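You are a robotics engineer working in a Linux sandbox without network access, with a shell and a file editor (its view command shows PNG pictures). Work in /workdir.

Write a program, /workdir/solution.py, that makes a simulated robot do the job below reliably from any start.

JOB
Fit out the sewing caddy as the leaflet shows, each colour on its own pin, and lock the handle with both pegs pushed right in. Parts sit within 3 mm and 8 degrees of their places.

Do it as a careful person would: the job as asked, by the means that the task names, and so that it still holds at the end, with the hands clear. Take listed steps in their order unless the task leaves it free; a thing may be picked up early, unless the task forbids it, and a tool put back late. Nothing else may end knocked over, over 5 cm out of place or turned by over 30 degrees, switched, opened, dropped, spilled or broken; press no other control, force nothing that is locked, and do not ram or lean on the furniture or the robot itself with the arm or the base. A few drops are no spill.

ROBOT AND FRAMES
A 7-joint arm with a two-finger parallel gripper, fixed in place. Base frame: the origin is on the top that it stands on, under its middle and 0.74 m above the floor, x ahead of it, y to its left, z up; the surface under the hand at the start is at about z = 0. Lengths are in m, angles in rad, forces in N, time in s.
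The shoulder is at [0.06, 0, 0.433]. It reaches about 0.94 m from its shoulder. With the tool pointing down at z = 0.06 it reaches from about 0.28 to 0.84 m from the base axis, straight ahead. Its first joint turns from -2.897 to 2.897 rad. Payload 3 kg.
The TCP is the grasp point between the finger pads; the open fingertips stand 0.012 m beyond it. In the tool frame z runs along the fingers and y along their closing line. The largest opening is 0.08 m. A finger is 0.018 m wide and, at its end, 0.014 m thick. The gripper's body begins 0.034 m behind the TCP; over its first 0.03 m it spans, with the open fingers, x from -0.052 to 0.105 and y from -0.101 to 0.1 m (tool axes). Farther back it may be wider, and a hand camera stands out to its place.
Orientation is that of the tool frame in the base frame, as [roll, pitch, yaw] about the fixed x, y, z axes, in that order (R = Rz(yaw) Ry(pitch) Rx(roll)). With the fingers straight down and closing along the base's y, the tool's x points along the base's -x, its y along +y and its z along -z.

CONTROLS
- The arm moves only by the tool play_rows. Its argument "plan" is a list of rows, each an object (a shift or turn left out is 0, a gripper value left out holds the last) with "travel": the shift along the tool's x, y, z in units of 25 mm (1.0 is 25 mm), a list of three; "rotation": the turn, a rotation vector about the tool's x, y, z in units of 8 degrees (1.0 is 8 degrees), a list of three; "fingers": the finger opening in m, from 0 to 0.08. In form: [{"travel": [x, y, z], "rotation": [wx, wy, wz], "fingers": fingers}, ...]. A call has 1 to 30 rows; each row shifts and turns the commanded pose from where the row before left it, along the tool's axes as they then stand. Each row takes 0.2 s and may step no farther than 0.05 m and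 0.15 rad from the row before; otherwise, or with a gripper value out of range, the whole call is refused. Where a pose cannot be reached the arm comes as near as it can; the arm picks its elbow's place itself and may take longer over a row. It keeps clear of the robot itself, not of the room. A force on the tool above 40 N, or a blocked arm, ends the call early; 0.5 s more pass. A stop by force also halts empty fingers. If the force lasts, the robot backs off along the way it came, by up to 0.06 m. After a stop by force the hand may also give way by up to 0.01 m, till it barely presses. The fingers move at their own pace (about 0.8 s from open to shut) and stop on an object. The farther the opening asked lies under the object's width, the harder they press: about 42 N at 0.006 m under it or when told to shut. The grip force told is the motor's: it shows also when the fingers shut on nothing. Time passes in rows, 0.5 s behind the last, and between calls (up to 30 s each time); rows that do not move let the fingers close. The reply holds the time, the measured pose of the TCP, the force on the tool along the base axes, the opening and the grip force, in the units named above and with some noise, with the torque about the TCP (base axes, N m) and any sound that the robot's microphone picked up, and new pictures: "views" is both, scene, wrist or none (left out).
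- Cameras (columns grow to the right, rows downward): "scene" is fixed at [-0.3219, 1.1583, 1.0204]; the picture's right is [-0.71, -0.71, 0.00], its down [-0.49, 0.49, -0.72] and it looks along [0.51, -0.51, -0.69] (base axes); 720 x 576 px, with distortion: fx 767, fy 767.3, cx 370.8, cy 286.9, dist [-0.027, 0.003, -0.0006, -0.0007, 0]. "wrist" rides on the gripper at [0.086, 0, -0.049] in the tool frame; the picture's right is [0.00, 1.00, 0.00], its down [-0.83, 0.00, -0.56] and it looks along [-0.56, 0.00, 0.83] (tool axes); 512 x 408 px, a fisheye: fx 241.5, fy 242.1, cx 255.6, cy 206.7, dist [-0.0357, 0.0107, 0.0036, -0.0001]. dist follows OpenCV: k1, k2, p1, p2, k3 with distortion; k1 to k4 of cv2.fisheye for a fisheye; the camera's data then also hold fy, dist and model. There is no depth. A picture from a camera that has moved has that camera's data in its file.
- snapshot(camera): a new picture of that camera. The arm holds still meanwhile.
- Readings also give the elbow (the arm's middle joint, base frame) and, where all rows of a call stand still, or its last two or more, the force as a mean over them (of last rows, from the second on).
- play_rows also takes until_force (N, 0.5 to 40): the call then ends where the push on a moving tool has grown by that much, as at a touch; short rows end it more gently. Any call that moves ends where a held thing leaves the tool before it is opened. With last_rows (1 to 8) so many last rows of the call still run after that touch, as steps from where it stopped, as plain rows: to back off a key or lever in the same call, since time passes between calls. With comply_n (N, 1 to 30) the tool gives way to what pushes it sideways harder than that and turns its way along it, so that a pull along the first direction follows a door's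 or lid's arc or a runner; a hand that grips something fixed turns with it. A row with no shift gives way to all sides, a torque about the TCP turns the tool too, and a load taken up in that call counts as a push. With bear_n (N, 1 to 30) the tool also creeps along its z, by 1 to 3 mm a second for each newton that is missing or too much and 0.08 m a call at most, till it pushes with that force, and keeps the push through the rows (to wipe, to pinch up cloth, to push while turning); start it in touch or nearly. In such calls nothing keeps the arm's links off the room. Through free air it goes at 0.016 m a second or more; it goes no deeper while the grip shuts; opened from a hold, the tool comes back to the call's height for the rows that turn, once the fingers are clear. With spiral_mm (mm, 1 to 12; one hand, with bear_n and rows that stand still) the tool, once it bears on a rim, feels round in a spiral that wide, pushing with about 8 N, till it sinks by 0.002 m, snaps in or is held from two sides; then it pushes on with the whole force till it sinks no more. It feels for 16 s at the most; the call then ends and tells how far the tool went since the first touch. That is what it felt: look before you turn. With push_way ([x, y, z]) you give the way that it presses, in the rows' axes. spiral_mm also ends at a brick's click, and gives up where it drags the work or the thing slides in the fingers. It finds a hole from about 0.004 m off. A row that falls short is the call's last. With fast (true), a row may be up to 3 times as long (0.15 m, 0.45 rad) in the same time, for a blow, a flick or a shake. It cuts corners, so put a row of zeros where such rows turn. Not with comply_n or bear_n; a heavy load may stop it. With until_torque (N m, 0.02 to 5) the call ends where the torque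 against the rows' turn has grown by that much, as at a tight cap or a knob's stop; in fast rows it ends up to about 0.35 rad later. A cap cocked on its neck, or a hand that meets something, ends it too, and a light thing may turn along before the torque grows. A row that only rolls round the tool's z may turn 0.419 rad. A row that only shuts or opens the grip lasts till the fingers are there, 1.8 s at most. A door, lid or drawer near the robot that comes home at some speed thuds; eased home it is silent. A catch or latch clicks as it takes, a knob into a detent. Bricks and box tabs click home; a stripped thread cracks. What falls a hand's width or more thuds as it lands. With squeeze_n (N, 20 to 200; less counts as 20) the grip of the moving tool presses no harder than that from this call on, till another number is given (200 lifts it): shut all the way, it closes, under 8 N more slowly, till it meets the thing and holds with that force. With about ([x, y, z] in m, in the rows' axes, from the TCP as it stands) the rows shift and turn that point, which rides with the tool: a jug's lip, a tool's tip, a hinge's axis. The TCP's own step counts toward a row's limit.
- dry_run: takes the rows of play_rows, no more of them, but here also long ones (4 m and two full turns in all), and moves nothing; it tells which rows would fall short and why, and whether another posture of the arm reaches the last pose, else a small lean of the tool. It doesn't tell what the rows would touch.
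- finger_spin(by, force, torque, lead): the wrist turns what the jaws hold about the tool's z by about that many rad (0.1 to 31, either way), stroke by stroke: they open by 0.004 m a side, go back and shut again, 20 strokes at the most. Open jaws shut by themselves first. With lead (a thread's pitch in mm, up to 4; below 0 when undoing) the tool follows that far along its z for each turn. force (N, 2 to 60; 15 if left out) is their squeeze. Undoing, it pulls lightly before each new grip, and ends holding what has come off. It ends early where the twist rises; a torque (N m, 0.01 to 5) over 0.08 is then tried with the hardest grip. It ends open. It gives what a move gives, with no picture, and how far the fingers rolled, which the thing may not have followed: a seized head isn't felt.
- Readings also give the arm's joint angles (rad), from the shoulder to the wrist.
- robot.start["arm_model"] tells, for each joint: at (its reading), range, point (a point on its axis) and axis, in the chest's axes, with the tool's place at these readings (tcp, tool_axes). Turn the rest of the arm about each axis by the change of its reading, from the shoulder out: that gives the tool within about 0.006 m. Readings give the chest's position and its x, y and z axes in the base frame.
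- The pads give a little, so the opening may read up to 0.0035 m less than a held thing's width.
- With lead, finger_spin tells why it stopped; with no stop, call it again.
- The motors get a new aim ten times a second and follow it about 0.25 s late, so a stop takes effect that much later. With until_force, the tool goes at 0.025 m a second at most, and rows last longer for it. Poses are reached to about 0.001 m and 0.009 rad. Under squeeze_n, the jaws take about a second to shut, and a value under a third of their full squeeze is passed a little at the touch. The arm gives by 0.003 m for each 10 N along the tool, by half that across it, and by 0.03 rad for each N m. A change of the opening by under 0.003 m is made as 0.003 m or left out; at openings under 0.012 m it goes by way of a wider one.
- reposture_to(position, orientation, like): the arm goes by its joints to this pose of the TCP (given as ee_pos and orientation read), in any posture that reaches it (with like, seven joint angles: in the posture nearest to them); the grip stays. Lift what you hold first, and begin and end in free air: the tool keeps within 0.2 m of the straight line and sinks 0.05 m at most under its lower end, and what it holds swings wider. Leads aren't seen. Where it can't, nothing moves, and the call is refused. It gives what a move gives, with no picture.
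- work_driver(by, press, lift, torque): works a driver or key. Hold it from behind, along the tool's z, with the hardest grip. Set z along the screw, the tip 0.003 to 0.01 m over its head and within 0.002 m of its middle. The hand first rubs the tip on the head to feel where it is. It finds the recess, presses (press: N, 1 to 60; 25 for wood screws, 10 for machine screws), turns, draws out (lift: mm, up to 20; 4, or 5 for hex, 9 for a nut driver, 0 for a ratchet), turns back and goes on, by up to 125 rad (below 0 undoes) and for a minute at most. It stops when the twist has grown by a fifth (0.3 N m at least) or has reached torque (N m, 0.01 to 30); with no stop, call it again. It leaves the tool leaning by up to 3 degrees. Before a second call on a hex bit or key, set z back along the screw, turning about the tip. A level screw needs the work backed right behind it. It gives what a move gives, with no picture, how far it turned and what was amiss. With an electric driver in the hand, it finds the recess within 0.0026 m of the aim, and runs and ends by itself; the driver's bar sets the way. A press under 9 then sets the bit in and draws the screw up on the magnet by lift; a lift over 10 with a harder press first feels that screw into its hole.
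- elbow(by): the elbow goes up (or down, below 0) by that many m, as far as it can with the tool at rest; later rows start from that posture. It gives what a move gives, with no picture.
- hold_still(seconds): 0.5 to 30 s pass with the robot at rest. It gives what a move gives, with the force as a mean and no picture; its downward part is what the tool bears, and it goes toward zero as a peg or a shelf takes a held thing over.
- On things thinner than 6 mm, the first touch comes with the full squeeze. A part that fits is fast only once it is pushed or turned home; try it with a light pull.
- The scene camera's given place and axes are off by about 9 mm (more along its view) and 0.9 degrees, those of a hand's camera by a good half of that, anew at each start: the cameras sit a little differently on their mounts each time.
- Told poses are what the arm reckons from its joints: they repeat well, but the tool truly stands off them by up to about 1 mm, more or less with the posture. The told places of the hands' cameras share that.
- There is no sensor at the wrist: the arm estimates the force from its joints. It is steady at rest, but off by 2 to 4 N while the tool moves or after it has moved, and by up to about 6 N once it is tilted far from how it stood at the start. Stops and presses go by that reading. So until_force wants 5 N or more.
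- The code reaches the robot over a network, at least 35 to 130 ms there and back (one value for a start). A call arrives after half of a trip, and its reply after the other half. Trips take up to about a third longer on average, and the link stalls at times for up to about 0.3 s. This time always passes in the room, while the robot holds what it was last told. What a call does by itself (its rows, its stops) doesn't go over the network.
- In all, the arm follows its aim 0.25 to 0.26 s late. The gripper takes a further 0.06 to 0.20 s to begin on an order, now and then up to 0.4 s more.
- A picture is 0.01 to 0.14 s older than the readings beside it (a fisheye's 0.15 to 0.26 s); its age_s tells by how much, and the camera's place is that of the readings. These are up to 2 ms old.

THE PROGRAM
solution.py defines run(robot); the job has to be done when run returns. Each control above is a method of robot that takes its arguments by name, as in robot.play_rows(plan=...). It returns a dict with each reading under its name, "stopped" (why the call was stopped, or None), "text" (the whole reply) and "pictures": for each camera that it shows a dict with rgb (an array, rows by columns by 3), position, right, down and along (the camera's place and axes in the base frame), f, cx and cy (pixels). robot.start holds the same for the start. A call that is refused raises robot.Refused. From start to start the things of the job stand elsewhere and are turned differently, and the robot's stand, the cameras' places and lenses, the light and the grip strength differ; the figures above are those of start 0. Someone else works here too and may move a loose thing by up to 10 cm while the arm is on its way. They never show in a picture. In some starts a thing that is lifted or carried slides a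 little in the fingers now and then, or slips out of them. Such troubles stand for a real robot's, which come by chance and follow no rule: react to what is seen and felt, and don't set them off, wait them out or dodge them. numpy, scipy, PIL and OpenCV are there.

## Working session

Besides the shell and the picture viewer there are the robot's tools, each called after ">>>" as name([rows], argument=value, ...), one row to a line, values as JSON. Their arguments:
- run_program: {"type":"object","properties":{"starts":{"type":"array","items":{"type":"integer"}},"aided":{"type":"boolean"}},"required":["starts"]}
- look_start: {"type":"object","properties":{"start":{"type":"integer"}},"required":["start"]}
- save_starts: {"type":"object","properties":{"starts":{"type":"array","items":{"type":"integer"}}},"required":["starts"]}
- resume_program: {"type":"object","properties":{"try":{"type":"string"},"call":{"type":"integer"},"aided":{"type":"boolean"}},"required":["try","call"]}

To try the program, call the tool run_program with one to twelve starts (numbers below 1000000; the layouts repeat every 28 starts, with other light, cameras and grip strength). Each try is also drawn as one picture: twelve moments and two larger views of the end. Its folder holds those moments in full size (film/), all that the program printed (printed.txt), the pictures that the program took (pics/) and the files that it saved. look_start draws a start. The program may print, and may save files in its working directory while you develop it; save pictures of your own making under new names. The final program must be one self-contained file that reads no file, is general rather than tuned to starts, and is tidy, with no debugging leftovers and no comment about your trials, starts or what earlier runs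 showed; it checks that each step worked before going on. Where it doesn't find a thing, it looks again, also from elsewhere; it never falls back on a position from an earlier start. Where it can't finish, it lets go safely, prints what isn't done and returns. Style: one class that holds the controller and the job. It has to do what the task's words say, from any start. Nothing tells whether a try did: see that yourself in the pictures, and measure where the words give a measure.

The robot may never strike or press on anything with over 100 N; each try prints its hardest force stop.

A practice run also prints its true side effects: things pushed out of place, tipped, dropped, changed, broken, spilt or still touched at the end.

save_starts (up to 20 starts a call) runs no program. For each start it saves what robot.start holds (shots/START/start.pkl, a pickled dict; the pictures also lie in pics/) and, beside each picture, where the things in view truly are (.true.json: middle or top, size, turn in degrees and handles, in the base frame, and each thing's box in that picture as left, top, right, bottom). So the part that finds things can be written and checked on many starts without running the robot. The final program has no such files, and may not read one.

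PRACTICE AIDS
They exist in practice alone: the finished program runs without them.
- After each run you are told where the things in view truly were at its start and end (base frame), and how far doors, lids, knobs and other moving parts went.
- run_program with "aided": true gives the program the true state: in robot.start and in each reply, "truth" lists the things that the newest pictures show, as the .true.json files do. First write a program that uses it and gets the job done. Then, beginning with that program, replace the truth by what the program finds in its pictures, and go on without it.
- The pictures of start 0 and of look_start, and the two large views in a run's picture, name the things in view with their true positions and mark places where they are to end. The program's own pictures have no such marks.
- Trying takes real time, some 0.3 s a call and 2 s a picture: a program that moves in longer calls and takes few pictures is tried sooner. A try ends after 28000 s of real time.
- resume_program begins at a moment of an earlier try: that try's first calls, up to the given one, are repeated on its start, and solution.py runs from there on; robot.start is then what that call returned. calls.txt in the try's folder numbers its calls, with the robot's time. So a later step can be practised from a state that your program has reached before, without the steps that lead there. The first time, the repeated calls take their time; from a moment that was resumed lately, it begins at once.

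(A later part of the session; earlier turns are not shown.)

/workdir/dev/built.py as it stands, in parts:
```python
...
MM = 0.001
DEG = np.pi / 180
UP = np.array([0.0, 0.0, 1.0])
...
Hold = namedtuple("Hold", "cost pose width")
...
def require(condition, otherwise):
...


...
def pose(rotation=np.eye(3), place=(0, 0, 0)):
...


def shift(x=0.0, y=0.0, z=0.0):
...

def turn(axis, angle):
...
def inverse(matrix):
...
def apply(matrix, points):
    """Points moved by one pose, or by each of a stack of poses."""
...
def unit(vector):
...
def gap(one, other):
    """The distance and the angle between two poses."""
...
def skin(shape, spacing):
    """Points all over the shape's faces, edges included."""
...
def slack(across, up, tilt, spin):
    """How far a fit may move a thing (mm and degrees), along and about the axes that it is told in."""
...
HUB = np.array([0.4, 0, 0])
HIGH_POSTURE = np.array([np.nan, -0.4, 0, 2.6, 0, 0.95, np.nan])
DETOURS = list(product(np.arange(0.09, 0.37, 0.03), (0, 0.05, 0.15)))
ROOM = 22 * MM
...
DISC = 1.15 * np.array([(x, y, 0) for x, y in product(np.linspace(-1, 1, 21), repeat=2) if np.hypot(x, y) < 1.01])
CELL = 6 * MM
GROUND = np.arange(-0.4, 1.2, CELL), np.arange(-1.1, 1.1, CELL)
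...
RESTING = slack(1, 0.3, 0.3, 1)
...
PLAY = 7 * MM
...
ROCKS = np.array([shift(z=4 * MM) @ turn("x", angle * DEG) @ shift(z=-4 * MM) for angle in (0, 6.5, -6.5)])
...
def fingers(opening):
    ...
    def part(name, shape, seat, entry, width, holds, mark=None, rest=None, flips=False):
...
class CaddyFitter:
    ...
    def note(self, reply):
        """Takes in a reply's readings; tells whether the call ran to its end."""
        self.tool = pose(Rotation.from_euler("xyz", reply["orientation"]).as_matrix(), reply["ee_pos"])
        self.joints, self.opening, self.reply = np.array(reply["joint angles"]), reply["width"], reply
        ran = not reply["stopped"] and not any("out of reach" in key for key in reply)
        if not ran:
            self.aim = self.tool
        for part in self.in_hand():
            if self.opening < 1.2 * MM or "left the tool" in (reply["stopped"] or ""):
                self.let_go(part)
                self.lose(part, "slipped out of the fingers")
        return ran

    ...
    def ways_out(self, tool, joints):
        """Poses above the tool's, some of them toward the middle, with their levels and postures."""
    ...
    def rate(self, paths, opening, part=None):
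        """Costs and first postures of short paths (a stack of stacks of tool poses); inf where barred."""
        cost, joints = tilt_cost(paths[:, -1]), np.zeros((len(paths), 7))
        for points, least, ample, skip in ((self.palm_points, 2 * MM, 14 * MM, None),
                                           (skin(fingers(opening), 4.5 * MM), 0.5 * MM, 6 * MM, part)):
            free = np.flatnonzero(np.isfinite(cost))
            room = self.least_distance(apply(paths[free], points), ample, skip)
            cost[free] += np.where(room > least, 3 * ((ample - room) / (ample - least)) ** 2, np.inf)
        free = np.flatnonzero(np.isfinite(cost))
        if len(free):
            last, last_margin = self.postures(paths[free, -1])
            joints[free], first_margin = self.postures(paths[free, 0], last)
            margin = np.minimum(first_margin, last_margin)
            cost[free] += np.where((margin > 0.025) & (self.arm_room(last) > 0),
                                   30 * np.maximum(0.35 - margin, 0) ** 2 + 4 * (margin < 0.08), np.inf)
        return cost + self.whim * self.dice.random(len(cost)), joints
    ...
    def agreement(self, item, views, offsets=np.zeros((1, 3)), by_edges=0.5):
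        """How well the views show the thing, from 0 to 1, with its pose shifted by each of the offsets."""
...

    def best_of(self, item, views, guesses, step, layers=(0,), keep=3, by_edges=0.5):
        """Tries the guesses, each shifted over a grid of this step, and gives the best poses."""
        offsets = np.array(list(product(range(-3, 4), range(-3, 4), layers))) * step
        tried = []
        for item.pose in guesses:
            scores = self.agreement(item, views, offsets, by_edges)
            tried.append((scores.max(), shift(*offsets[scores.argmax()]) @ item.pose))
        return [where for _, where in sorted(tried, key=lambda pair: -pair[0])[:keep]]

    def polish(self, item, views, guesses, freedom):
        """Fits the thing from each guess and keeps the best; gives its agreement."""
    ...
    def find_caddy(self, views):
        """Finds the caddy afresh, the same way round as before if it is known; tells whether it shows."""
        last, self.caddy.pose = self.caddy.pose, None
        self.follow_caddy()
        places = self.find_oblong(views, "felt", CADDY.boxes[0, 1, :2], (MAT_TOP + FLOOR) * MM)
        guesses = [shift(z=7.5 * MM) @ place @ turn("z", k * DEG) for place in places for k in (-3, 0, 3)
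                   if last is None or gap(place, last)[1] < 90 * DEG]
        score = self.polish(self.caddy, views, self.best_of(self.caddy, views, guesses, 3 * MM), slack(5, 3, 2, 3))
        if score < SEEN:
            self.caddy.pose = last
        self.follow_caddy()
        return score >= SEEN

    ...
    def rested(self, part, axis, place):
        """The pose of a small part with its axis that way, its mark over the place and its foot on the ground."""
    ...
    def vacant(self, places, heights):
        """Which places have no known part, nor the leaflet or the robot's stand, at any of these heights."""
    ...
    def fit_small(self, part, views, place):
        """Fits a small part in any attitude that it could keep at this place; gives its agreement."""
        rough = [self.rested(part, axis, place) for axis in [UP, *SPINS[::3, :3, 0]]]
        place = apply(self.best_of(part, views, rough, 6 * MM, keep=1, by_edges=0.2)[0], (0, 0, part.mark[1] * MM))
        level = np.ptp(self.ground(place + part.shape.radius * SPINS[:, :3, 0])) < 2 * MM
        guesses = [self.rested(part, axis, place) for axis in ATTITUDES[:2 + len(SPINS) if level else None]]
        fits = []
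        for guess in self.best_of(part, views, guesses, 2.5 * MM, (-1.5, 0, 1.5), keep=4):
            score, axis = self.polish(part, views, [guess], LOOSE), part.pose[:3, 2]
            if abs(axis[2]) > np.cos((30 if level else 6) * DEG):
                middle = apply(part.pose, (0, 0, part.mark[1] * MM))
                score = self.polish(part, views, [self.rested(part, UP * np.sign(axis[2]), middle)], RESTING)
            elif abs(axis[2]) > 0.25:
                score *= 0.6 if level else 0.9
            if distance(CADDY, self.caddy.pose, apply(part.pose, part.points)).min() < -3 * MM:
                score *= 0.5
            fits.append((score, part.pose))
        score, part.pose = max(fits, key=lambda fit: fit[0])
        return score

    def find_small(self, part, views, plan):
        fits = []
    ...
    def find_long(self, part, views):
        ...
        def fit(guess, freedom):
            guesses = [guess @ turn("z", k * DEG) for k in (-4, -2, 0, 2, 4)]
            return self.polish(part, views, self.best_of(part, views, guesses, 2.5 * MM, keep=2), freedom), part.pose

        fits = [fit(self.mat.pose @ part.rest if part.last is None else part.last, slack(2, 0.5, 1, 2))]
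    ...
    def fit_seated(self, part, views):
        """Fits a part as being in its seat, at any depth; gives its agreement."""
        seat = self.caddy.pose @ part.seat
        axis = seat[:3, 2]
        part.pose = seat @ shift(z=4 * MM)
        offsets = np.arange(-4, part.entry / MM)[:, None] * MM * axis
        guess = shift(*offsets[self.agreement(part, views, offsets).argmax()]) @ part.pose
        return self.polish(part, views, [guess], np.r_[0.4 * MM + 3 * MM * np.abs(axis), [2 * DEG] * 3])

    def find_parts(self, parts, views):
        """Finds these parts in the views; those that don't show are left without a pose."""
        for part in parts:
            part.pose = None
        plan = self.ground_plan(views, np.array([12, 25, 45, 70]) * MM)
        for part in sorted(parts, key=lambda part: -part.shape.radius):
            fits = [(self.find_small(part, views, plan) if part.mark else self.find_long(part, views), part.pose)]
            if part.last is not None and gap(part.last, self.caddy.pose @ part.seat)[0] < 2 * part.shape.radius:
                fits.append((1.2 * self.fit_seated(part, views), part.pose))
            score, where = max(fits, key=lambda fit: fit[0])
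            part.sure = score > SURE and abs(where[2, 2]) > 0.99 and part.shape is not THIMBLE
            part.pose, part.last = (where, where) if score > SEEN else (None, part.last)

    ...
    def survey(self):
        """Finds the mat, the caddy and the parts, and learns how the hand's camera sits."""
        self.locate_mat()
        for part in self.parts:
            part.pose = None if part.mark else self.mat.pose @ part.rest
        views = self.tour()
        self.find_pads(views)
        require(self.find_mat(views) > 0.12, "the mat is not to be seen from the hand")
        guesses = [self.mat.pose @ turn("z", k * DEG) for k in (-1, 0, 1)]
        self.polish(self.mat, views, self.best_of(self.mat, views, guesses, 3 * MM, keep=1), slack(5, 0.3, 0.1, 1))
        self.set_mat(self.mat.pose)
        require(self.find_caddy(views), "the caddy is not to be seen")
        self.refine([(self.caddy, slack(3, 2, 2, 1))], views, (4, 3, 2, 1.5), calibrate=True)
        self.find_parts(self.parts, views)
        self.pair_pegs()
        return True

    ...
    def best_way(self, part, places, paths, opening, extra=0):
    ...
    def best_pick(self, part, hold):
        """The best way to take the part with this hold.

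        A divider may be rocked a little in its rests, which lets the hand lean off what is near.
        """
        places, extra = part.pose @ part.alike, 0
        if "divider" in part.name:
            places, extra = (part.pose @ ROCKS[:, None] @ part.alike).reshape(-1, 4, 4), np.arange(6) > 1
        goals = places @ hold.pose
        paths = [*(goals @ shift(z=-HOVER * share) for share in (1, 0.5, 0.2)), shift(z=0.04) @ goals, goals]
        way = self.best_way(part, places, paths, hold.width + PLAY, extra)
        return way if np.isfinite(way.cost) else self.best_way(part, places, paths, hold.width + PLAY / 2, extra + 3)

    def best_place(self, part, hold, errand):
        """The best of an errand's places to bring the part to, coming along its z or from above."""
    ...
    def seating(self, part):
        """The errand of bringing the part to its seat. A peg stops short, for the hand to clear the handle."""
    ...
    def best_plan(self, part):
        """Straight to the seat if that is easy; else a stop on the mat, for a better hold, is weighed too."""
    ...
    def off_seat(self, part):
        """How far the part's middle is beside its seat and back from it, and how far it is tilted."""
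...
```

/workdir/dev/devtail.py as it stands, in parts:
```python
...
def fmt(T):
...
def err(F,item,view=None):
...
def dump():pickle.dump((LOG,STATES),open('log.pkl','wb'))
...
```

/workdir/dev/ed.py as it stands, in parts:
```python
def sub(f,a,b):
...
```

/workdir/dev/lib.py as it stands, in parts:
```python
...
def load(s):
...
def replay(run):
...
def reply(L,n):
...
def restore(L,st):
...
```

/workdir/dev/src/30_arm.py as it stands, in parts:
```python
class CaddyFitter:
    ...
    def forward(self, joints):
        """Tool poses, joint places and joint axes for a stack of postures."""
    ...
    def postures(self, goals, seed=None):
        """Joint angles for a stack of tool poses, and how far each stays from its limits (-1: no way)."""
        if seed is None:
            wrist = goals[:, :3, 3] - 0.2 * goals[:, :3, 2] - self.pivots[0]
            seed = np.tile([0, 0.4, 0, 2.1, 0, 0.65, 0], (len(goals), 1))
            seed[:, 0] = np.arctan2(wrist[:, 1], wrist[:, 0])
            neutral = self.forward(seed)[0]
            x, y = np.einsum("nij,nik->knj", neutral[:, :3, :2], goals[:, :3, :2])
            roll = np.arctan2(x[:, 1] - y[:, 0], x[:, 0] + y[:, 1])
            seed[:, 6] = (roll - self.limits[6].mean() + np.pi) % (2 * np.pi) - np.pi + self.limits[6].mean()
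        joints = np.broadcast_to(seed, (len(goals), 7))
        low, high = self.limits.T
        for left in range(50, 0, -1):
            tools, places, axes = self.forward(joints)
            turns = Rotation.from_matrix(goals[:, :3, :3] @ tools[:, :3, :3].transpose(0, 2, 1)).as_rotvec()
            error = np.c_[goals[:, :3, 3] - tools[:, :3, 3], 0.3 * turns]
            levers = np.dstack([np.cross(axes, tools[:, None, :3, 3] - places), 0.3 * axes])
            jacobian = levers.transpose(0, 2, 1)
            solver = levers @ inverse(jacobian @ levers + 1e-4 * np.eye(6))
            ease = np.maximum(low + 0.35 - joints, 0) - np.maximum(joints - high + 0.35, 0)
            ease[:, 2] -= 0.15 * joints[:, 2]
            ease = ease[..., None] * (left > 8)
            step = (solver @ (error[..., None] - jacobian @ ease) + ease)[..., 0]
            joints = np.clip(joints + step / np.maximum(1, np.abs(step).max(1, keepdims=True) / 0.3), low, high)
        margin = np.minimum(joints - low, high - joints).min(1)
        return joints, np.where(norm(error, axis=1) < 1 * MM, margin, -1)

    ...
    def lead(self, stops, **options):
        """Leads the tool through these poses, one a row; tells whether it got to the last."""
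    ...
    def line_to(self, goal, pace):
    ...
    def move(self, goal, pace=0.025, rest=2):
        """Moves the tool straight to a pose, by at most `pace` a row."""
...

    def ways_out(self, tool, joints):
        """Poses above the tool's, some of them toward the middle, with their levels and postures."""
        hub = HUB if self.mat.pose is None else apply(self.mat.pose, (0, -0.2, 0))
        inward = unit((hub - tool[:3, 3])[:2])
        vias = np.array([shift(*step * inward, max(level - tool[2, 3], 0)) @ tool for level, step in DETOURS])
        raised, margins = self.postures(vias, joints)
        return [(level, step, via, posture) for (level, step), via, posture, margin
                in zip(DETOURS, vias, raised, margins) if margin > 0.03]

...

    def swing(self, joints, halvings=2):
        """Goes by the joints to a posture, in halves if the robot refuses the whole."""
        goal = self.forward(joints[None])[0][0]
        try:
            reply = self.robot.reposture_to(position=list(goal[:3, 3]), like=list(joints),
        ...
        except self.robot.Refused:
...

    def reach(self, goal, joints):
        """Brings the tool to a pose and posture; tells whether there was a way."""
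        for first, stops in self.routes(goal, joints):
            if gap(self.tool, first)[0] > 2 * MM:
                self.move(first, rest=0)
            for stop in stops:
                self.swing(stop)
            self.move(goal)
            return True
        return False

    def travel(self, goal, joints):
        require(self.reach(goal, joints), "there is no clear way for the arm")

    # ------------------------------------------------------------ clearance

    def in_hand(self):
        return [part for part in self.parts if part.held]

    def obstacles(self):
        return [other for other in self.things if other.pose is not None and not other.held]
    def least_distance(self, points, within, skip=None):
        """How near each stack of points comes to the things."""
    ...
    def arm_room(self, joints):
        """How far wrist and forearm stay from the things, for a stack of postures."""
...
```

```bash
cd /workdir/dev; export OMP_NUM_THREADS=1; cat > t64.py <<'E'
from lib import *
L,S=replay('027_27')
for n in range(340,349):print(n,L[n][0],len(L[n][1].get('plan',[])),np.array(L[n][2]['joint angles']),np.array(L[n][2]['ee_pos'])*1e3,np.array(L[n][2]['orientation']),[ (k,v) for k,v in L[n][2].items() if 'reach' in k])
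F,V,items=restore(L,S[124]);print(F.limits.T)
print([(a[:2]) for a in F.ways_out(F.tool,F.joints)])
print(L[348][1])
L,S=replay('027_24');F,V,items=restore(L,S[90]);p=items[0];print(fmt(p.pose),p.pose[:3,2],fmt(inverse(F.mat.pose)@p.pose))
for o in F.parts:
    if o.pose is not None and o.fitted is None:print(o.name,apply(o.pose,o.shape.middle)*1e3)
plan=F.best_plan(p);print(fmt(plan.pick.first),plan.pick.joints);goal,joints=plan.pick.first,plan.pick.joints
print([(a[:2]) for a in F.ways_out(goal,joints)])
pickle.dump((goal,joints),open('/tmp/g24.pkl','wb'))
E
python t64.py
```

```text
340 play_rows 1 [-0.57  0.5   0.    2.36 -0.01  0.28 -0.56] [ 481.  -270.3  119.7] [-3.14  0.01  3.14] []
341 reposture_to 0 [-1.32  0.3   0.05  2.83 -1.38  0.02 -2.76] [ 225.9 -237.9  120.4] [ 3.13  0.   -0.26] []
342 play_rows 3 [-1.3   0.32  0.03  2.81 -1.45  0.02 -2.69] [ 225.4 -237.8  115.7] [ 3.13  0.   -0.26] []
343 play_rows 2 [-1.3   0.32  0.03  2.81 -1.45  0.02 -2.69] [ 225.4 -237.9  115.7] [ 3.13  0.   -0.26] []
344 play_rows 3 [-1.29  0.48  0.04  2.66 -1.86  0.03 -2.28] [ 226.  -238.    83.5] [ 3.13  0.   -0.26] []
345 play_rows 19 [-1.39  0.61  0.14  2.57 -2.06  0.1  -2.09] [ 225.4 -237.6   51. ] [ 3.13  0.   -0.26] []
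346 play_rows 1 [-1.39  0.61  0.14  2.57 -2.06  0.1  -2.09] [ 225.4 -237.7   51. ] [ 3.13  0.   -0.26] []
347 play_rows 9 [-1.31  0.51  0.05  2.64 -1.93  0.04 -2.21] [ 226.  -237.6   76.3] [ 3.13  0.   -0.26] []
348 play_rows 12 [ 0.2   0.17 -1.25  2.53 -2.85 -0.57 -1.02] [ 226.  -237.1  253.8] [ 3.13  0.01 -0.26] [('out of reach, approached as far as the arm can', 'row 8 (row 8: joint 5, 6 at its end (1 is at the shoulder); short by 0.012 m and 0.0 rad)')]
[[-2.86 -1.73 -2.86  0.47 -2.86 -0.58 -3.65]
 [ 2.86  1.73  2.86  3.04  2.86  3.12  2.08]]
[]
{'plan': [{'travel': [-0.003756, 0.00675, -0.947001], 'rotation': [-0.001418, 0.001693, -4e-06]}, {'travel': [-0.003532, 0.006938, -0.947001], 'rotation': [-0.001418, 0.001693, -4e-06]}, {'travel': [-0.003309, 0.007125, -0.947], 'rotation': [-0.001418, 0.001693, -4e-06]}, {'travel': [-0.003085, 0.007313, -0.946999], 'rotation': [-0.001418, 0.001693, -4e-06]}, {'travel': [-0.002861, 0.0075, -0.946999], 'rotation': [-0.001418, 0.001693, -4e-06]}, {'travel': [-0.002637, 0.007688, -0.946998], 'rotation': [-0.001418, 0.001693, -4e-06]}, {'travel': [-0.002413, 0.007875, -0.946997], 'rotation': [-0.001418, 0.001693, -4e-06]}, {'travel': [-0.002189, 0.008063, -0.946996], 'rotation': [-0.001418, 0.001693, -4e-06]}, {'travel': [-0.001966, 0.00825, -0.946995], 'rotation': [-0.001418, 0.001693, -4e-06]}, {'travel': [-0.001742, 0.008438, -0.946993], 'rotation': [-0.001418, 0.001693, -4e-06]}, {'travel': [-0.001518, 0.008625, -0.946992], 'rotation': [-0.001418, 0.001693, -4e-06]}, {'travel': [-0.001294, 0.008813, -0.946991], 'rotation': [-0.001418, 0.001693, -4e-06]}]}
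[261.54 125.61  13.38   2.47  89.87 -90.26] [-0.05 -1.    0.  ] [ 374.27 -155.41   14.12  -23.19   89.83  -25.73]
blue reel [260.3   99.64  13.44]
purple reel [429.71 291.36  34.69]
pincushion [212.78 184.66  37.24]
thimble [373.98 159.49  19.9 ]
needle case [428.23 159.55  45.56]
bobbin [289.21 182.7   14.36]
handle [454.54 518.99  71.71]
peg [159.56 287.02  18.17]
peg [159.56 287.04  18.04]
[256.91  28.97  57.96 179.99 -49.87  87.27] [-0.34  0.6   0.    2.79  1.5   0.82 -0.32]
[(np.float64(0.09), 0), (np.float64(0.09), 0.05), (np.float64(0.09), 0.15), (np.float64(0.12), 0), (np.float64(0.12), 0.05), (np.float64(0.12), 0.15)]
```

```bash
cd /workdir/dev; export OMP_NUM_THREADS=1; cat > t63.py <<'E'
from lib import *
for f in sorted(glob.glob('/workdir/runs/02[1-9]_start*/log.pkl')):
    L,S=pickle.load(open(f,'rb'));last=None
    for n,(name,kw,r) in enumerate(L):
        if 'joint angles' not in r:continue
        q=np.array(r['joint angles'])
        if last is not None and name=='play_rows' and min(abs(q[5]),abs(last[5]))<.13 and np.abs(q-last).max()>.12:print(f[14:-8],n,len(kw['plan']),last[[2,4,5]],'->',q[[2,4,5]])
        if name=='reposture_to' and np.abs(q-kw['like']).max()>.25:print(f[14:-8],n,'LIKE',np.array(kw['like']),q)
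        last=q
E
python t63.py | cut -c1-140 | head -70
```

```text
021_start2 27 LIKE [-0.94  0.    0.    2.72 -0.    0.72  1.47] [-0.59  0.01 -0.34  2.72  0.01  0.73  1.47]
021_start2 74 13 [ 0.   -0.01  0.1 ] -> [ 0.01 -0.02  0.17]
021_start2 128 4 [-0.27  0.39  0.11] -> [-0.02  0.56  0.  ]
021_start2 130 3 [-0.02  0.56  0.  ] -> [ 0.12  0.58 -0.1 ]
021_start2 131 19 [ 0.12  0.58 -0.1 ] -> [ 0.18  0.56 -0.2 ]
021_start2 134 3 [ 0.14  0.58 -0.13] -> [-0.31  0.44  0.12]
021_start2 156 5 [ 0.56 -0.6   0.09] -> [ 0.35 -0.68 -0.03]
021_start2 166 5 [ 0.31 -0.73 -0.07] -> [ 0.73 -0.62  0.15]
021_start2 174 3 [-0.01  0.01  0.05] -> [-0.02  0.01  0.23]
021_start2 188 4 [-0.01  0.02  0.18] -> [-0.    0.02  0.09]
021_start2 194 3 [ 0.    0.03 -0.01] -> [-0.02  0.03  0.18]
021_start2 208 5 [ 0.1  -1.18  0.04] -> [-0.08 -1.4  -0.02]
021_start2 210 3 [-0.08 -1.4  -0.02] -> [-0.02 -1.92 -0.  ]
021_start2 211 19 [-0.02 -1.92 -0.  ] -> [ 0.11 -2.09  0.08]
021_start2 214 4 [ 0.01 -1.97  0.01] -> [ 0.42 -0.74  0.1 ]
021_start2 223 12 [ 0.   -0.02  0.12] -> [ 0.   -0.02  0.2 ]
021_start2 234 3 [-0.01  0.02  0.1 ] -> [-0.02  0.02  0.27]
021_start2 241 28 [-0.01 -0.01  0.15] -> [-0.01 -0.02  0.07]
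021_start2 243 12 [-0.01 -0.02  0.07] -> [-0.01 -0.02  0.15]
021_start2 282 4 [ 0.14 -1.02  0.05] -> [-0.08 -1.22 -0.04]
021_start2 284 3 [-0.08 -1.22 -0.04] -> [-0.45 -1.27 -0.27]
021_start2 288 4 [-0.48 -1.23 -0.31] -> [ 0.46 -0.69  0.12]
021_start2 317 3 [-0.23  0.47  0.17] -> [-0.1   0.57  0.08]
021_start2 321 4 [-0.07  0.59  0.07] -> [-0.48  0.25  0.29]
024_start64 27 LIKE [-1.07  0.01  0.    2.71 -0.05  0.64  1.63] [-0.63  0.01 -0.43  2.71 -0.04  0.64  1.63]
024_start64 78 LIKE [-1.03 -0.02 -0.    2.75 -0.04  0.63  1.66] [-0.67 -0.03 -0.37  2.75 -0.05  0.63  1.67]
024_start74 27 LIKE [-1.02  0.   -0.    2.72 -0.04  0.64  1.66] [-0.68  0.   -0.35  2.72 -0.03  0.64  1.66]
024_start76 38 8 [0.05 2.36 0.11] -> [-0.2   1.92  0.23]
024_start76 40 6 [-0.2   1.92  0.23] -> [0.04 2.37 0.11]
024_start76 121 LIKE [-1.03 -0.02 -0.    2.75 -0.04  0.63  1.66] [-0.65 -0.02 -0.38  2.75 -0.06  0.62  1.68]
025_start2 7 3 [-0.03 -1.14  0.13] -> [-0.2  -1.4   0.03]
025_start2 8 19 [-0.2  -1.4   0.03] -> [-0.22 -1.76 -0.01]
025_start2 10 9 [-0.22 -1.76 -0.01] -> [-0.26 -1.5  -0.01]
025_start2 11 3 [-0.26 -1.5  -0.01] -> [ 0.04 -0.93  0.18]
025_start2 22 12 [0.19 0.93 0.09] -> [0.09 0.84 0.18]
026_start2 5 6 [ 0.18 -0.36  0.27] -> [-0.32 -0.69 -0.09]
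026_start2 7 3 [-0.32 -0.69 -0.09] -> [-0.36 -0.67 -0.22]
026_start2 13 13 [-0.56 -0.39  0.89] -> [-0.15 -0.45  0.07]
026_start2 18 12 [-0.15 -0.56  0.04] -> [-0.09 -0.55  0.14]
026_start2 37 3 [-0.07 -1.14 -0.05] -> [-0.33 -1.2  -0.23]
026_start2 44 4 [0.01 0.   0.04] -> [ 0.01 -0.   -0.05]
026_start2 49 13 [ 0.02 -0.01 -0.1 ] -> [ 0.02 -0.01 -0.03]
026_start2 51 12 [ 0.02 -0.01 -0.03] -> [ 0.03 -0.01  0.06]
026_start2 112 8 [-0.17 -0.35  0.35] -> [-0.26 -0.44 -0.04]
026_start2 117 12 [-0.25 -0.44 -0.1 ] -> [-0.23 -0.45  0.  ]
026_start2 119 13 [-0.23 -0.45  0.  ] -> [-0.19 -0.43  0.11]
026_start2 137 4 [-0.12 -0.01  0.04] -> [-0.09 -0.01 -0.05]
026_start2 139 3 [-0.09 -0.01 -0.05] -> [-0.07 -0.01 -0.13]
026_start2 140 19 [-0.07 -0.01 -0.13] -> [-0.07 -0.02 -0.2 ]
026_start2 182 8 [0.06 0.12 0.24] -> [ 0.1   0.2  -0.12]
026_start2 187 13 [ 0.09  0.2  -0.15] -> [ 0.08  0.2  -0.07]
026_start2 189 13 [ 0.08  0.2  -0.07] -> [0.06 0.19 0.02]
026_start2 205 4 [-0.4  -0.58  0.13] -> [-0.4  -0.58  0.04]
026_start2 207 3 [-0.4  -0.58  0.04] -> [-0.41 -0.58 -0.04]
026_start2 208 19 [-0.41 -0.58 -0.04] -> [-0.41 -0.57 -0.12]
026_start2 211 6 [-0.41 -0.58 -0.07] -> [-0.39 -0.56  0.32]
027_start21 27 LIKE [-0.98  0.01 -0.    2.7  -0.02  0.64  1.7 ] [-0.61  0.01 -0.37  2.7  -0.01  0.65  1.69]
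027_start21 154 4 [ 0.43 -0.68  0.14] -> [ 0.1  -0.96  0.04]
027_start21 156 3 [ 0.1  -0.96  0.04] -> [-0.15 -1.14 -0.07]
027_start21 157 19 [-0.15 -1.14 -0.07] -> [-0.37 -1.14 -0.23]
027_start21 159 9 [-0.37 -1.14 -0.23] -> [-0.2  -1.18 -0.1 ]
027_start21 160 3 [-0.2  -1.18 -0.1 ] -> [ 0.44 -0.68  0.14]
027_start21 174 4 [-0.34  0.47  0.19] -> [-0.14  0.59  0.1 ]
027_start21 176 3 [-0.14  0.59  0.1 ] -> [-0.01  0.66  0.02]
027_start21 180 3 [ 0.01  0.67 -0.  ] -> [-0.35  0.47  0.2 ]
027_start21 194 3 [ 0.14 -1.24  0.04] -> [ 0.05 -1.39  0.02]
027_start21 196 3 [ 0.05 -1.39  0.02] -> [-0.01 -1.8  -0.  ]
027_start21 197 19 [-0.01 -1.8  -0.  ] -> [ 0.1  -2.01  0.07]
027_start21 199 9 [ 0.1  -2.01  0.07] -> [ 0.02 -1.87  0.01]
027_start21 200 4 [ 0.02 -1.87  0.01] -> [ 0.42 -0.75  0.09]
```

```bash
cd /workdir/dev; cat ed.py; cp -r src /tmp/src_before; cat > e1.py <<'E'
from ed import sub
import re
sub('30_','''            ease[:, 2] -= 0.15 * joints[:, 2]
''','''            ease[:, 2] -= 0.15 * joints[:, 2]
            ease[:, 4] -= 0.3 * joints[:, 4] * np.exp(-(joints[:, 5] / 0.25) ** 2)
''')
s=open('src/30_arm.py').read()
a,b=s.index('    def ways_out('),s.index('    def swing(')
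s=s[:a]+'''    def exits(self, tool, joints, load):
        """The poses that the tool can rise to with its load, straight or moving to the middle or off the base."""
        hub = HUB if self.mat.pose is None else apply(self.mat.pose, (0, -0.2, 0))
        ways = unit(np.array([hub - tool[:3, 3], tool[:3, 3] - self.pivots[0]])[:, :2])
        vias = np.array([shift(*step @ ways, max(level - tool[2, 3], 0)) @ tool for level, step in DETOURS])
        raised, margins = self.postures(vias, joints)
        room = self.least_distance(apply(np.linspace(tool, vias, 8).reshape(-1, 4, 4), load), 8 * MM).reshape(8, -1)
        return [Exit(level, sum(step), via, joints if np.allclose(via, tool) else posture)
                for (level, step), via, posture, margin, free in zip(DETOURS, vias, raised, margins, room.T)
                if np.allclose(via, tool) or margin > 0.03 and free.min() > free[0] - 2 * MM]

    def route(self, goal, joints):
        """An exit and the postures from there toward a goal: the least detour, else by high postures; or None."""
        load = np.vstack([self.palm_points, skin(fingers(self.opening), 8 * MM)]
                         + [apply(part.pose, part.points) for part in self.in_hand()])

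        def clear(one, other, room):
            swing = np.linspace(one, other, 25)
            return (self.arm_room(swing).min() > room
                    and self.least_distance(apply(self.forward(swing)[0], load), 2 * room).min() > room)

        def high(posture):
            return np.where(np.isnan(HIGH_POSTURE), posture, HIGH_POSTURE)

        ends = self.exits(self.tool, self.joints, load), self.exits(goal, joints, load)
        pairs = [(out, back) for out, back in product(*ends) if out.level == back.level]
        for out, back in sorted(pairs, key=lambda pair: pair[0].level + pair[0].aside + pair[1].aside):
            if clear(out.joints, back.joints, ROOM):
                return out, [back.joints]
        for room in (ROOM, ROOM / 2):
            out, back = (next((end for end in side if clear(end.joints, high(end.joints), room)), None) for side in ends)
            if out and back:
                return out, [high(out.joints), high(back.joints), back.joints]
        return None

'''+s[b:]
a,b=s.index('    def reach('),s.index('    def travel(')
s=s[:a]+'''    def reach(self, goal, joints):
        """Brings the tool to a pose and posture; tells whether there was a way.

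        The way is planned anew if the arm comes to its exit in another posture than was foreseen.
        """
        for _ in range(3):
            if not (route := self.route(goal, joints)):
                break
            out, stops = route
            if gap(self.tool, out.pose)[0] > 2 * MM:
                self.lead(self.line_to(out.pose, 0.025))
                require(not self.reply["stopped"], "the arm was held up")
            if np.abs(self.joints - out.joints).max() < 0.5:
                for stop in stops:
                    self.swing(stop)
                self.move(goal)
                return True
        return False

'''+s[b:]
open('src/30_arm.py','w').write(s)
sub('00_','''Way = ''','''Exit = namedtuple("Exit", "level aside pose joints")
Way = ''')
sub('15_','''DETOURS = list(product(np.arange(0.09, 0.37, 0.03), (0, 0.05, 0.15)))''','''DETOURS = list(product(np.arange(0.09, 0.37, 0.03), np.array([(0, 0), (0.05, 0), (0, 0.05), (0, 0.12), (0.15, 0)])))''')
E
python e1.py; export OMP_NUM_THREADS=1; cat > t64.py <<'E'
from lib import *
L,S=replay('027_24');F,V,items=restore(L,S[90]);goal,joints=pickle.load(open('/tmp/g24.pkl','rb'))
t=time.time();r=F.route(goal,joints);print(time.time()-t,r and (r[0][:2],r[1]))
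L,S=replay('027_27');F,V,items=restore(L,S[124]);p=items[0]
hold=Hold(0,inverse(p.pose),F.opening);w=F.best_place(p,hold,F.seating(p));t=time.time();r=F.route(w.first,w.joints);print(time.time()-t,r and (r[0][:2],r[1]))
for r_,tilt,ax in [(.29,0,'x'),(.29,1,'x'),(.29,5,'x'),(.29,10,'x'),(.29,20,'x'),(.29,45,'x'),(.25,1,'x'),(.25,10,'x'),(.25,20,'x'),(.35,10,'x'),(.35,20,'x'),(.5,45,'x'),(.5,15,'x')]:
    G=np.array([shift(.06+r_,0,z)@turn(ax,tilt*DEG)@turn('y',np.pi) for z in (.05,.12)]);j,m=F.postures(G);print(r_,tilt,j[0],j[1,2:6],m)
E
python t64.py
```

```text
def sub(f,a,b):
    import glob
    f=glob.glob('/workdir/dev/src/'+f+'*')[0]
    s=open(f).read();assert s.count(a)==1,(f,a,s.count(a));open(f,'w').write(s.replace(a,b))
1.334336757659912 ((np.float64(0.12), np.float64(0.0)), [array([-0.25,  0.32, -0.01,  2.84,  1.38,  0.87, -0.03])])
1.745007038116455 ((np.float64(0.15), np.float64(0.0)), [array([-0.61,  0.35, -0.01,  2.5 , -0.01,  0.29, -0.61])])
0.29 0 [ 0.    0.6  -0.    2.87  0.   -0.32 -0.  ] [-0.    2.99  0.   -0.1 ] [0.17 0.05]
0.29 1 [-0.04  0.6   0.02  2.87 -0.02 -0.32 -0.01] [ 0.06  2.99 -0.02 -0.1 ] [0.17 0.05]
0.29 5 [-0.21  0.61  0.11  2.86 -0.09 -0.32 -0.04] [ 0.3   2.99 -0.08 -0.1 ] [0.17 0.05]
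0.29 10 [-0.43  0.62  0.22  2.86 -0.14 -0.29 -0.11] [ 0.54  2.98 -0.11 -0.08] [0.18 0.06]
0.29 20 [-0.83  0.7   0.46  2.84 -0.14 -0.19 -0.31] [0.35 2.83 1.31 0.27] [0.2  0.21]
0.29 45 [-0.38  0.6   0.09  2.6   1.31  0.72 -1.63] [0.02 2.73 1.2  0.8 ] [0.44 0.31]
0.25 1 [-0.04  0.63  0.02  2.96 -0.02 -0.45 -0.01] [ 0.04  3.04 -0.04 -0.19] [ 0.08 -1.  ]
0.25 10 [-0.41  0.65  0.18  2.95 -0.16 -0.41 -0.12] [ 0.47  3.04 -0.24 -0.16] [ 0.09 -1.  ]
0.25 20 [-0.84  0.71  0.41  2.93 -0.15 -0.29 -0.36] [0.11 2.9  1.51 0.33] [0.11 0.14]
0.35 10 [-0.43  0.62  0.28  2.71 -0.05 -0.14 -0.15] [0.51 2.81 0.01 0.04] [0.33 0.22]
0.35 20 [-0.79  0.71  0.51  2.69 -0.04 -0.06 -0.32] [0.79 2.79 0.03 0.1 ] [0.35 0.24]
0.5 45 [-0.26  0.79  0.07  2.06  1.07  0.84 -1.16] [0.04 2.15 1.03 0.91] [0.94 0.88]
0.5 15 [-0.44  0.75  0.35  2.26  0.1   0.21 -0.27] [0.17 2.32 0.51 0.38] [0.78 0.72]
```

```bash
cd /workdir/dev; cat > e2.py <<'E'
from ed import sub
sub('30_','''            margin = np.minimum(first_margin, last_margin)
''','''            margin = np.minimum(first_margin, last_margin)
            cost[free] += 4 * np.maximum(np.abs(joints[free] - last).max(1) - 0.35, 0)
''')
# best_of with offsets
sub('42_','''    def best_of(self, item, views, guesses, step, layers=(0,), keep=3, by_edges=0.5):
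        """Tries the guesses, each shifted over a grid of this step, and gives the best poses."""
        offsets = np.array(list(product(range(-3, 4), range(-3, 4), layers))) * step
        tried = []
''','''    def best_of(self, item, views, guesses, offsets, keep=3, by_edges=0.5):
        """Tries the guesses, each shifted by all the offsets, and gives the best poses."""
        tried = []
''')
sub('15_','''CELL = 6''','''SQUARE = np.array(list(product(range(-3, 4), range(-3, 4), [0]))) * MM
CUBE = np.array(list(product(range(-3, 4), range(-3, 4), (-1.5, 0, 1.5)))) * MM
CELL = 6''')
sub('42_','self.best_of(self.caddy, views, guesses, 3 * MM)','self.best_of(self.caddy, views, guesses, 3 * SQUARE)')
sub('42_','''        score = self.polish(self.caddy, views, self.best_of(self.caddy, views, guesses, 3 * SQUARE), slack(5, 3, 2, 3))
''','''        guesses = self.best_of(self.caddy, views, guesses, 3 * SQUARE)
        score = self.polish(self.caddy, views, guesses, slack(5, 3, 2, 3))
''')
sub('42_','''        place = apply(self.best_of(part, views, rough, 6 * MM, keep=1, by_edges=0.2)[0], (0, 0, part.mark[1] * MM))
''','''        mark = part.mark[1] * MM * UP
        place = apply(self.best_of(part, views, rough, 6 * SQUARE, keep=1, by_edges=0.2)[0], mark)
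''')
sub('42_','guesses, 2.5 * MM, (-1.5, 0, 1.5), keep=4)','guesses, 2.5 * CUBE, keep=4)')
sub('42_','''                middle = apply(part.pose, (0, 0, part.mark[1] * MM))
                score = self.polish(part, views, [self.rested(part, UP * np.sign(axis[2]), middle)], RESTING)
''','''                upright = self.rested(part, UP * np.sign(axis[2]), apply(part.pose, mark))
                score = self.polish(part, views, [upright], RESTING)
''')
sub('42_','''            fits.append((score, part.pose))
        score, part.pose = max(fits, key=lambda fit: fit[0])
        return score

    def find_small''','''            where, part.pose = part.pose, None
            fits.append((score * self.vacant(apply(where, [mark]), [0])[0], where))
        score, part.pose = max(fits, key=lambda fit: fit[0])
        return score

    def find_small''')
sub('42_','''            return self.polish(part, views, self.best_of(part, views, guesses, 2.5 * MM, keep=2), freedom), part.pose
''','''            guesses = self.best_of(part, views, guesses, 2.5 * SQUARE, keep=2)
            return self.polish(part, views, guesses, freedom), part.pose
''')
sub('45_','''        self.polish(self.mat, views, self.best_of(self.mat, views, guesses, 3 * MM, keep=1), slack(5, 0.3, 0.1, 1))
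''','''        self.polish(self.mat, views, self.best_of(self.mat, views, guesses, 3 * SQUARE, keep=1), slack(5, 0.3, 0.1, 1))
''')
sub('42_','''        """Fits a part as being in its seat, at any depth; gives its agreement."""
        seat = self.caddy.pose @ part.seat
        axis = seat[:3, 2]
        part.pose = seat @ shift(z=4 * MM)
        offsets = np.arange(-4, part.entry / MM)[:, None] * MM * axis
        guess = shift(*offsets[self.agreement(part, views, offsets).argmax()]) @ part.pose
        return self.polish(part, views, [guess], np.r_[0.4 * MM + 3 * MM * np.abs(axis), [2 * DEG] * 3])
''','''        """Fits a part as being in its seat at any depth, a divider also with one end up; gives its agreement."""
        seat = self.caddy.pose @ part.seat
        axis, tips = seat[:3, 2], np.linspace(-0.5, 0.5, 9) * part.entry / part.points[:, 0].max()
        guesses = [seat @ shift(z=4 * MM) @ turn("y", tip) for tip in (tips if "divider" in part.name else [0])]
        guesses = self.best_of(part, views, guesses, np.arange(-4, part.entry / MM)[:, None] * MM * axis, keep=2)
        return self.polish(part, views, guesses, np.r_[0.4 * MM + 3 * MM * np.abs(axis), [2 * DEG] * 3])
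''')
sub('42_','''gap(part.last, self.caddy.pose @ part.seat)[0] < 2 * part.shape.radius:''','''gap(part.last, self.caddy.pose @ part.seat)[0] < part.entry + 0.03:''')
sub('50_','''        places, extra = part.pose @ part.alike, 0
        if "divider" in part.name:
            places, extra = (part.pose @ ROCKS[:, None] @ part.alike).reshape(-1, 4, 4), np.arange(6) > 1
''','''        places, extra, play = part.pose @ part.alike, 0, PLAY
        if "divider" in part.name:
            places, extra, play = (part.pose @ ROCKS[:, None] @ part.alike).reshape(-1, 4, 4), np.arange(6) > 1, 2 * PLAY
''')
sub('50_','''        way = self.best_way(part, places, paths, hold.width + PLAY, extra)
        return way if np.isfinite(way.cost) else self.best_way(part, places, paths, hold.width + PLAY / 2, extra + 3)
''','''        way = self.best_way(part, places, paths, hold.width + play, extra)
        return way if np.isfinite(way.cost) else self.best_way(part, places, paths, hold.width + play / 2, extra + 3)
''')
E
python e2.py; export OMP_NUM_THREADS=1; grep -n "seat long" ../runs/027_start26/trace.txt | head -4; cat > t65.py <<'E'
from lib import *
import re
for run in sorted(glob.glob('/workdir/runs/027_start*')):
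    L,S=pickle.load(open(run+'/log.pkl','rb'));n=0
    for k,s in enumerate(S):
        if s['tag']=='seat' and s['items'][0] in (6,7,8):
            F,V,items=restore(L,s);p=items[0];old=np.array(F.off_seat(p))*(1e3,1e3,1/DEG)
            if F.agreement(p,V)[0]<.2 and run[-2:]!='26':continue
            n+=1
            if n>5:break
            t=time.time();r=F.fit_seated(p,V);print(run[-2:],k,p.name,len(V),'%.2f'%r,old,np.array(F.off_seat(p))*(1e3,1e3,1/DEG),err(F,p,V[0]),'%.1f'%(time.time()-t))
E
python t65.py
```

```text
35:    seat long divider 0.52 [0.6 7.1 0.5] err[-1.9 -0.3 -7.4] tilt 0/7 dyaw -0.0 s11
41:    seat long divider 0.47 [ 0.8 26.3  0.5] err[-2.4  0.1 11.8] tilt 0/7 dyaw -0.4 s15
47:    seat long divider 0.50 [1.4 8.4 1.1] err[-1.7  0.1 -6.2] tilt 1/7 dyaw 0.4 s19
53:    seat long divider 0.52 [1.2 8.5 0.9] err[-1.8  0.1 -6. ] tilt 1/7 dyaw 0.4 s23
21 11 long divider 2 0.59 [0.37 0.07 1.66] [0.37 0.07 1.67] err[-0.22 -0.97 -0.12] tilt 2/0 dyaw 0.0 0.3
21 21 cross divider 2 0.60 [0.39 0.08 1.09] [0.4  0.08 1.1 ] err[-0.32 -1.08 -0.17] tilt 1/0 dyaw -0.0 0.4
21 40 cross divider 2 0.57 [0.48 0.07 1.4 ] [0.48 0.08 1.4 ] err[ 0.18 -0.41 -0.21] tilt 1/0 dyaw -0.1 0.4
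22 18 long divider 2 0.53 [0.75 0.13 1.57] [0.85 0.03 1.54] err[-0.13 -0.95  0.07] tilt 1/0 dyaw -0.1 0.3
22 28 cross divider 2 0.58 [0.41 0.22 0.05] [0.43 0.3  0.3 ] err[0.41 1.01 0.09] tilt 0/0 dyaw -0.1 0.3
22 47 cross divider 2 0.56 [ 0.62 -0.03  1.38] [0.57 0.03 1.28] err[ 0.59  0.88 -0.1 ] tilt 1/0 dyaw 0.1 0.4
22 166 long divider 4 0.59 [ 0.29 -0.14  0.79] [ 0.31 -0.13  0.78] err[ 0.11  0.11 -0.38] tilt 1/0 dyaw -0.1 0.8
22 167 cross divider 4 0.50 [ 0.48 -0.52  0.35] [ 0.77 -0.45  0.28] err[ 0.23 -0.28 -0.71] tilt 0/0 dyaw -0.1 0.7
24 11 long divider 2 0.63 [0.53 0.09 0.85] [0.53 0.09 0.85] err[ 0.76 -0.62 -0.41] tilt 2/2 dyaw 0.1 0.4
24 21 cross divider 2 0.64 [0.36 0.07 0.08] [0.31 0.09 0.39] err[-0.23 -0.9  -0.77] tilt 2/2 dyaw 0.1 0.4
24 46 cross divider 2 0.65 [ 0.95 -0.22  2.27] [ 0.77 -0.24  0.32] err[ 0.25 -1.27 -0.38] tilt 2/2 dyaw -0.0 0.3
25 25 long divider 2 0.55 [0.5  0.12 1.35] [0.49 0.12 1.34] err[0.45 0.19 0.24] tilt 1/0 dyaw -0.0 0.3
25 35 cross divider 2 0.63 [0.47 0.2  1.26] [0.47 0.2  1.26] err[-0.51  1.09  0.22] tilt 1/0 dyaw -0.0 0.4
25 54 cross divider 2 0.61 [0.71 0.11 2.92] [0.71 0.11 2.91] err[-0.35 -0.61  0.21] tilt 3/0 dyaw -0.3 0.4
25 195 long divider 4 0.57 [0.03 0.06 0.33] [ 0.25 -0.01  0.33] err[ 0.04  0.56 -0.12] tilt 0/0 dyaw -0.1 0.8
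25 196 cross divider 4 0.54 [ 0.34 -0.1   0.28] [ 0.71 -0.08  0.27] err[ 0.07  0.7  -0.15] tilt 0/0 dyaw 0.0 0.8
26 11 long divider 2 0.57 [0.64 7.11 0.5 ] [ 2.41 13.86  7.24] err[-4.89 -0.58 -0.64] tilt 7/7 dyaw -0.0 0.4
26 15 long divider 2 0.54 [ 0.8  26.27  0.46] [ 2.75 13.94  7.22] err[-5.02 -0.29 -0.57] tilt 7/7 dyaw -0.5 0.4
26 19 long divider 2 0.53 [1.4  8.45 1.1 ] [ 1.93 12.89  5.26] err[-4.3   0.12 -1.71] tilt 5/7 dyaw 0.4 0.4
26 23 long divider 2 0.54 [1.22 8.54 0.9 ] [ 2.14 15.03  7.28] err[-4.36 -0.07  0.52] tilt 7/7 dyaw 0.5 0.4
26 27 long divider 2 0.58 [1.15 8.56 0.82] [ 0.87 17.05  5.67] err[-2.52  0.1   2.58] tilt 6/7 dyaw 0.4 0.4
27 46 long divider 2 0.61 [ 0.38 -0.06  0.35] [ 0.38 -0.06  0.35] err[ 0.01  0.57 -0.14] tilt 0/0 dyaw -0.1 0.4
27 56 cross divider 2 0.58 [0.41 9.21 1.64] [ 0.72 12.03  4.35] err[ 0.7  -0.25 -0.21] tilt 4/5 dyaw -0.2 0.4
27 60 cross divider 2 0.59 [0.17 0.06 1.35] [ 0.46 -0.03  1.36] err[ 0.66  0.72 -0.35] tilt 1/0 dyaw -0.0 0.4
27 79 cross divider 2 0.61 [0.57 0.27 1.36] [0.45 0.3  1.13] err[0.93 1.53 0.13] tilt 1/0 dyaw -0.1 0.4
```

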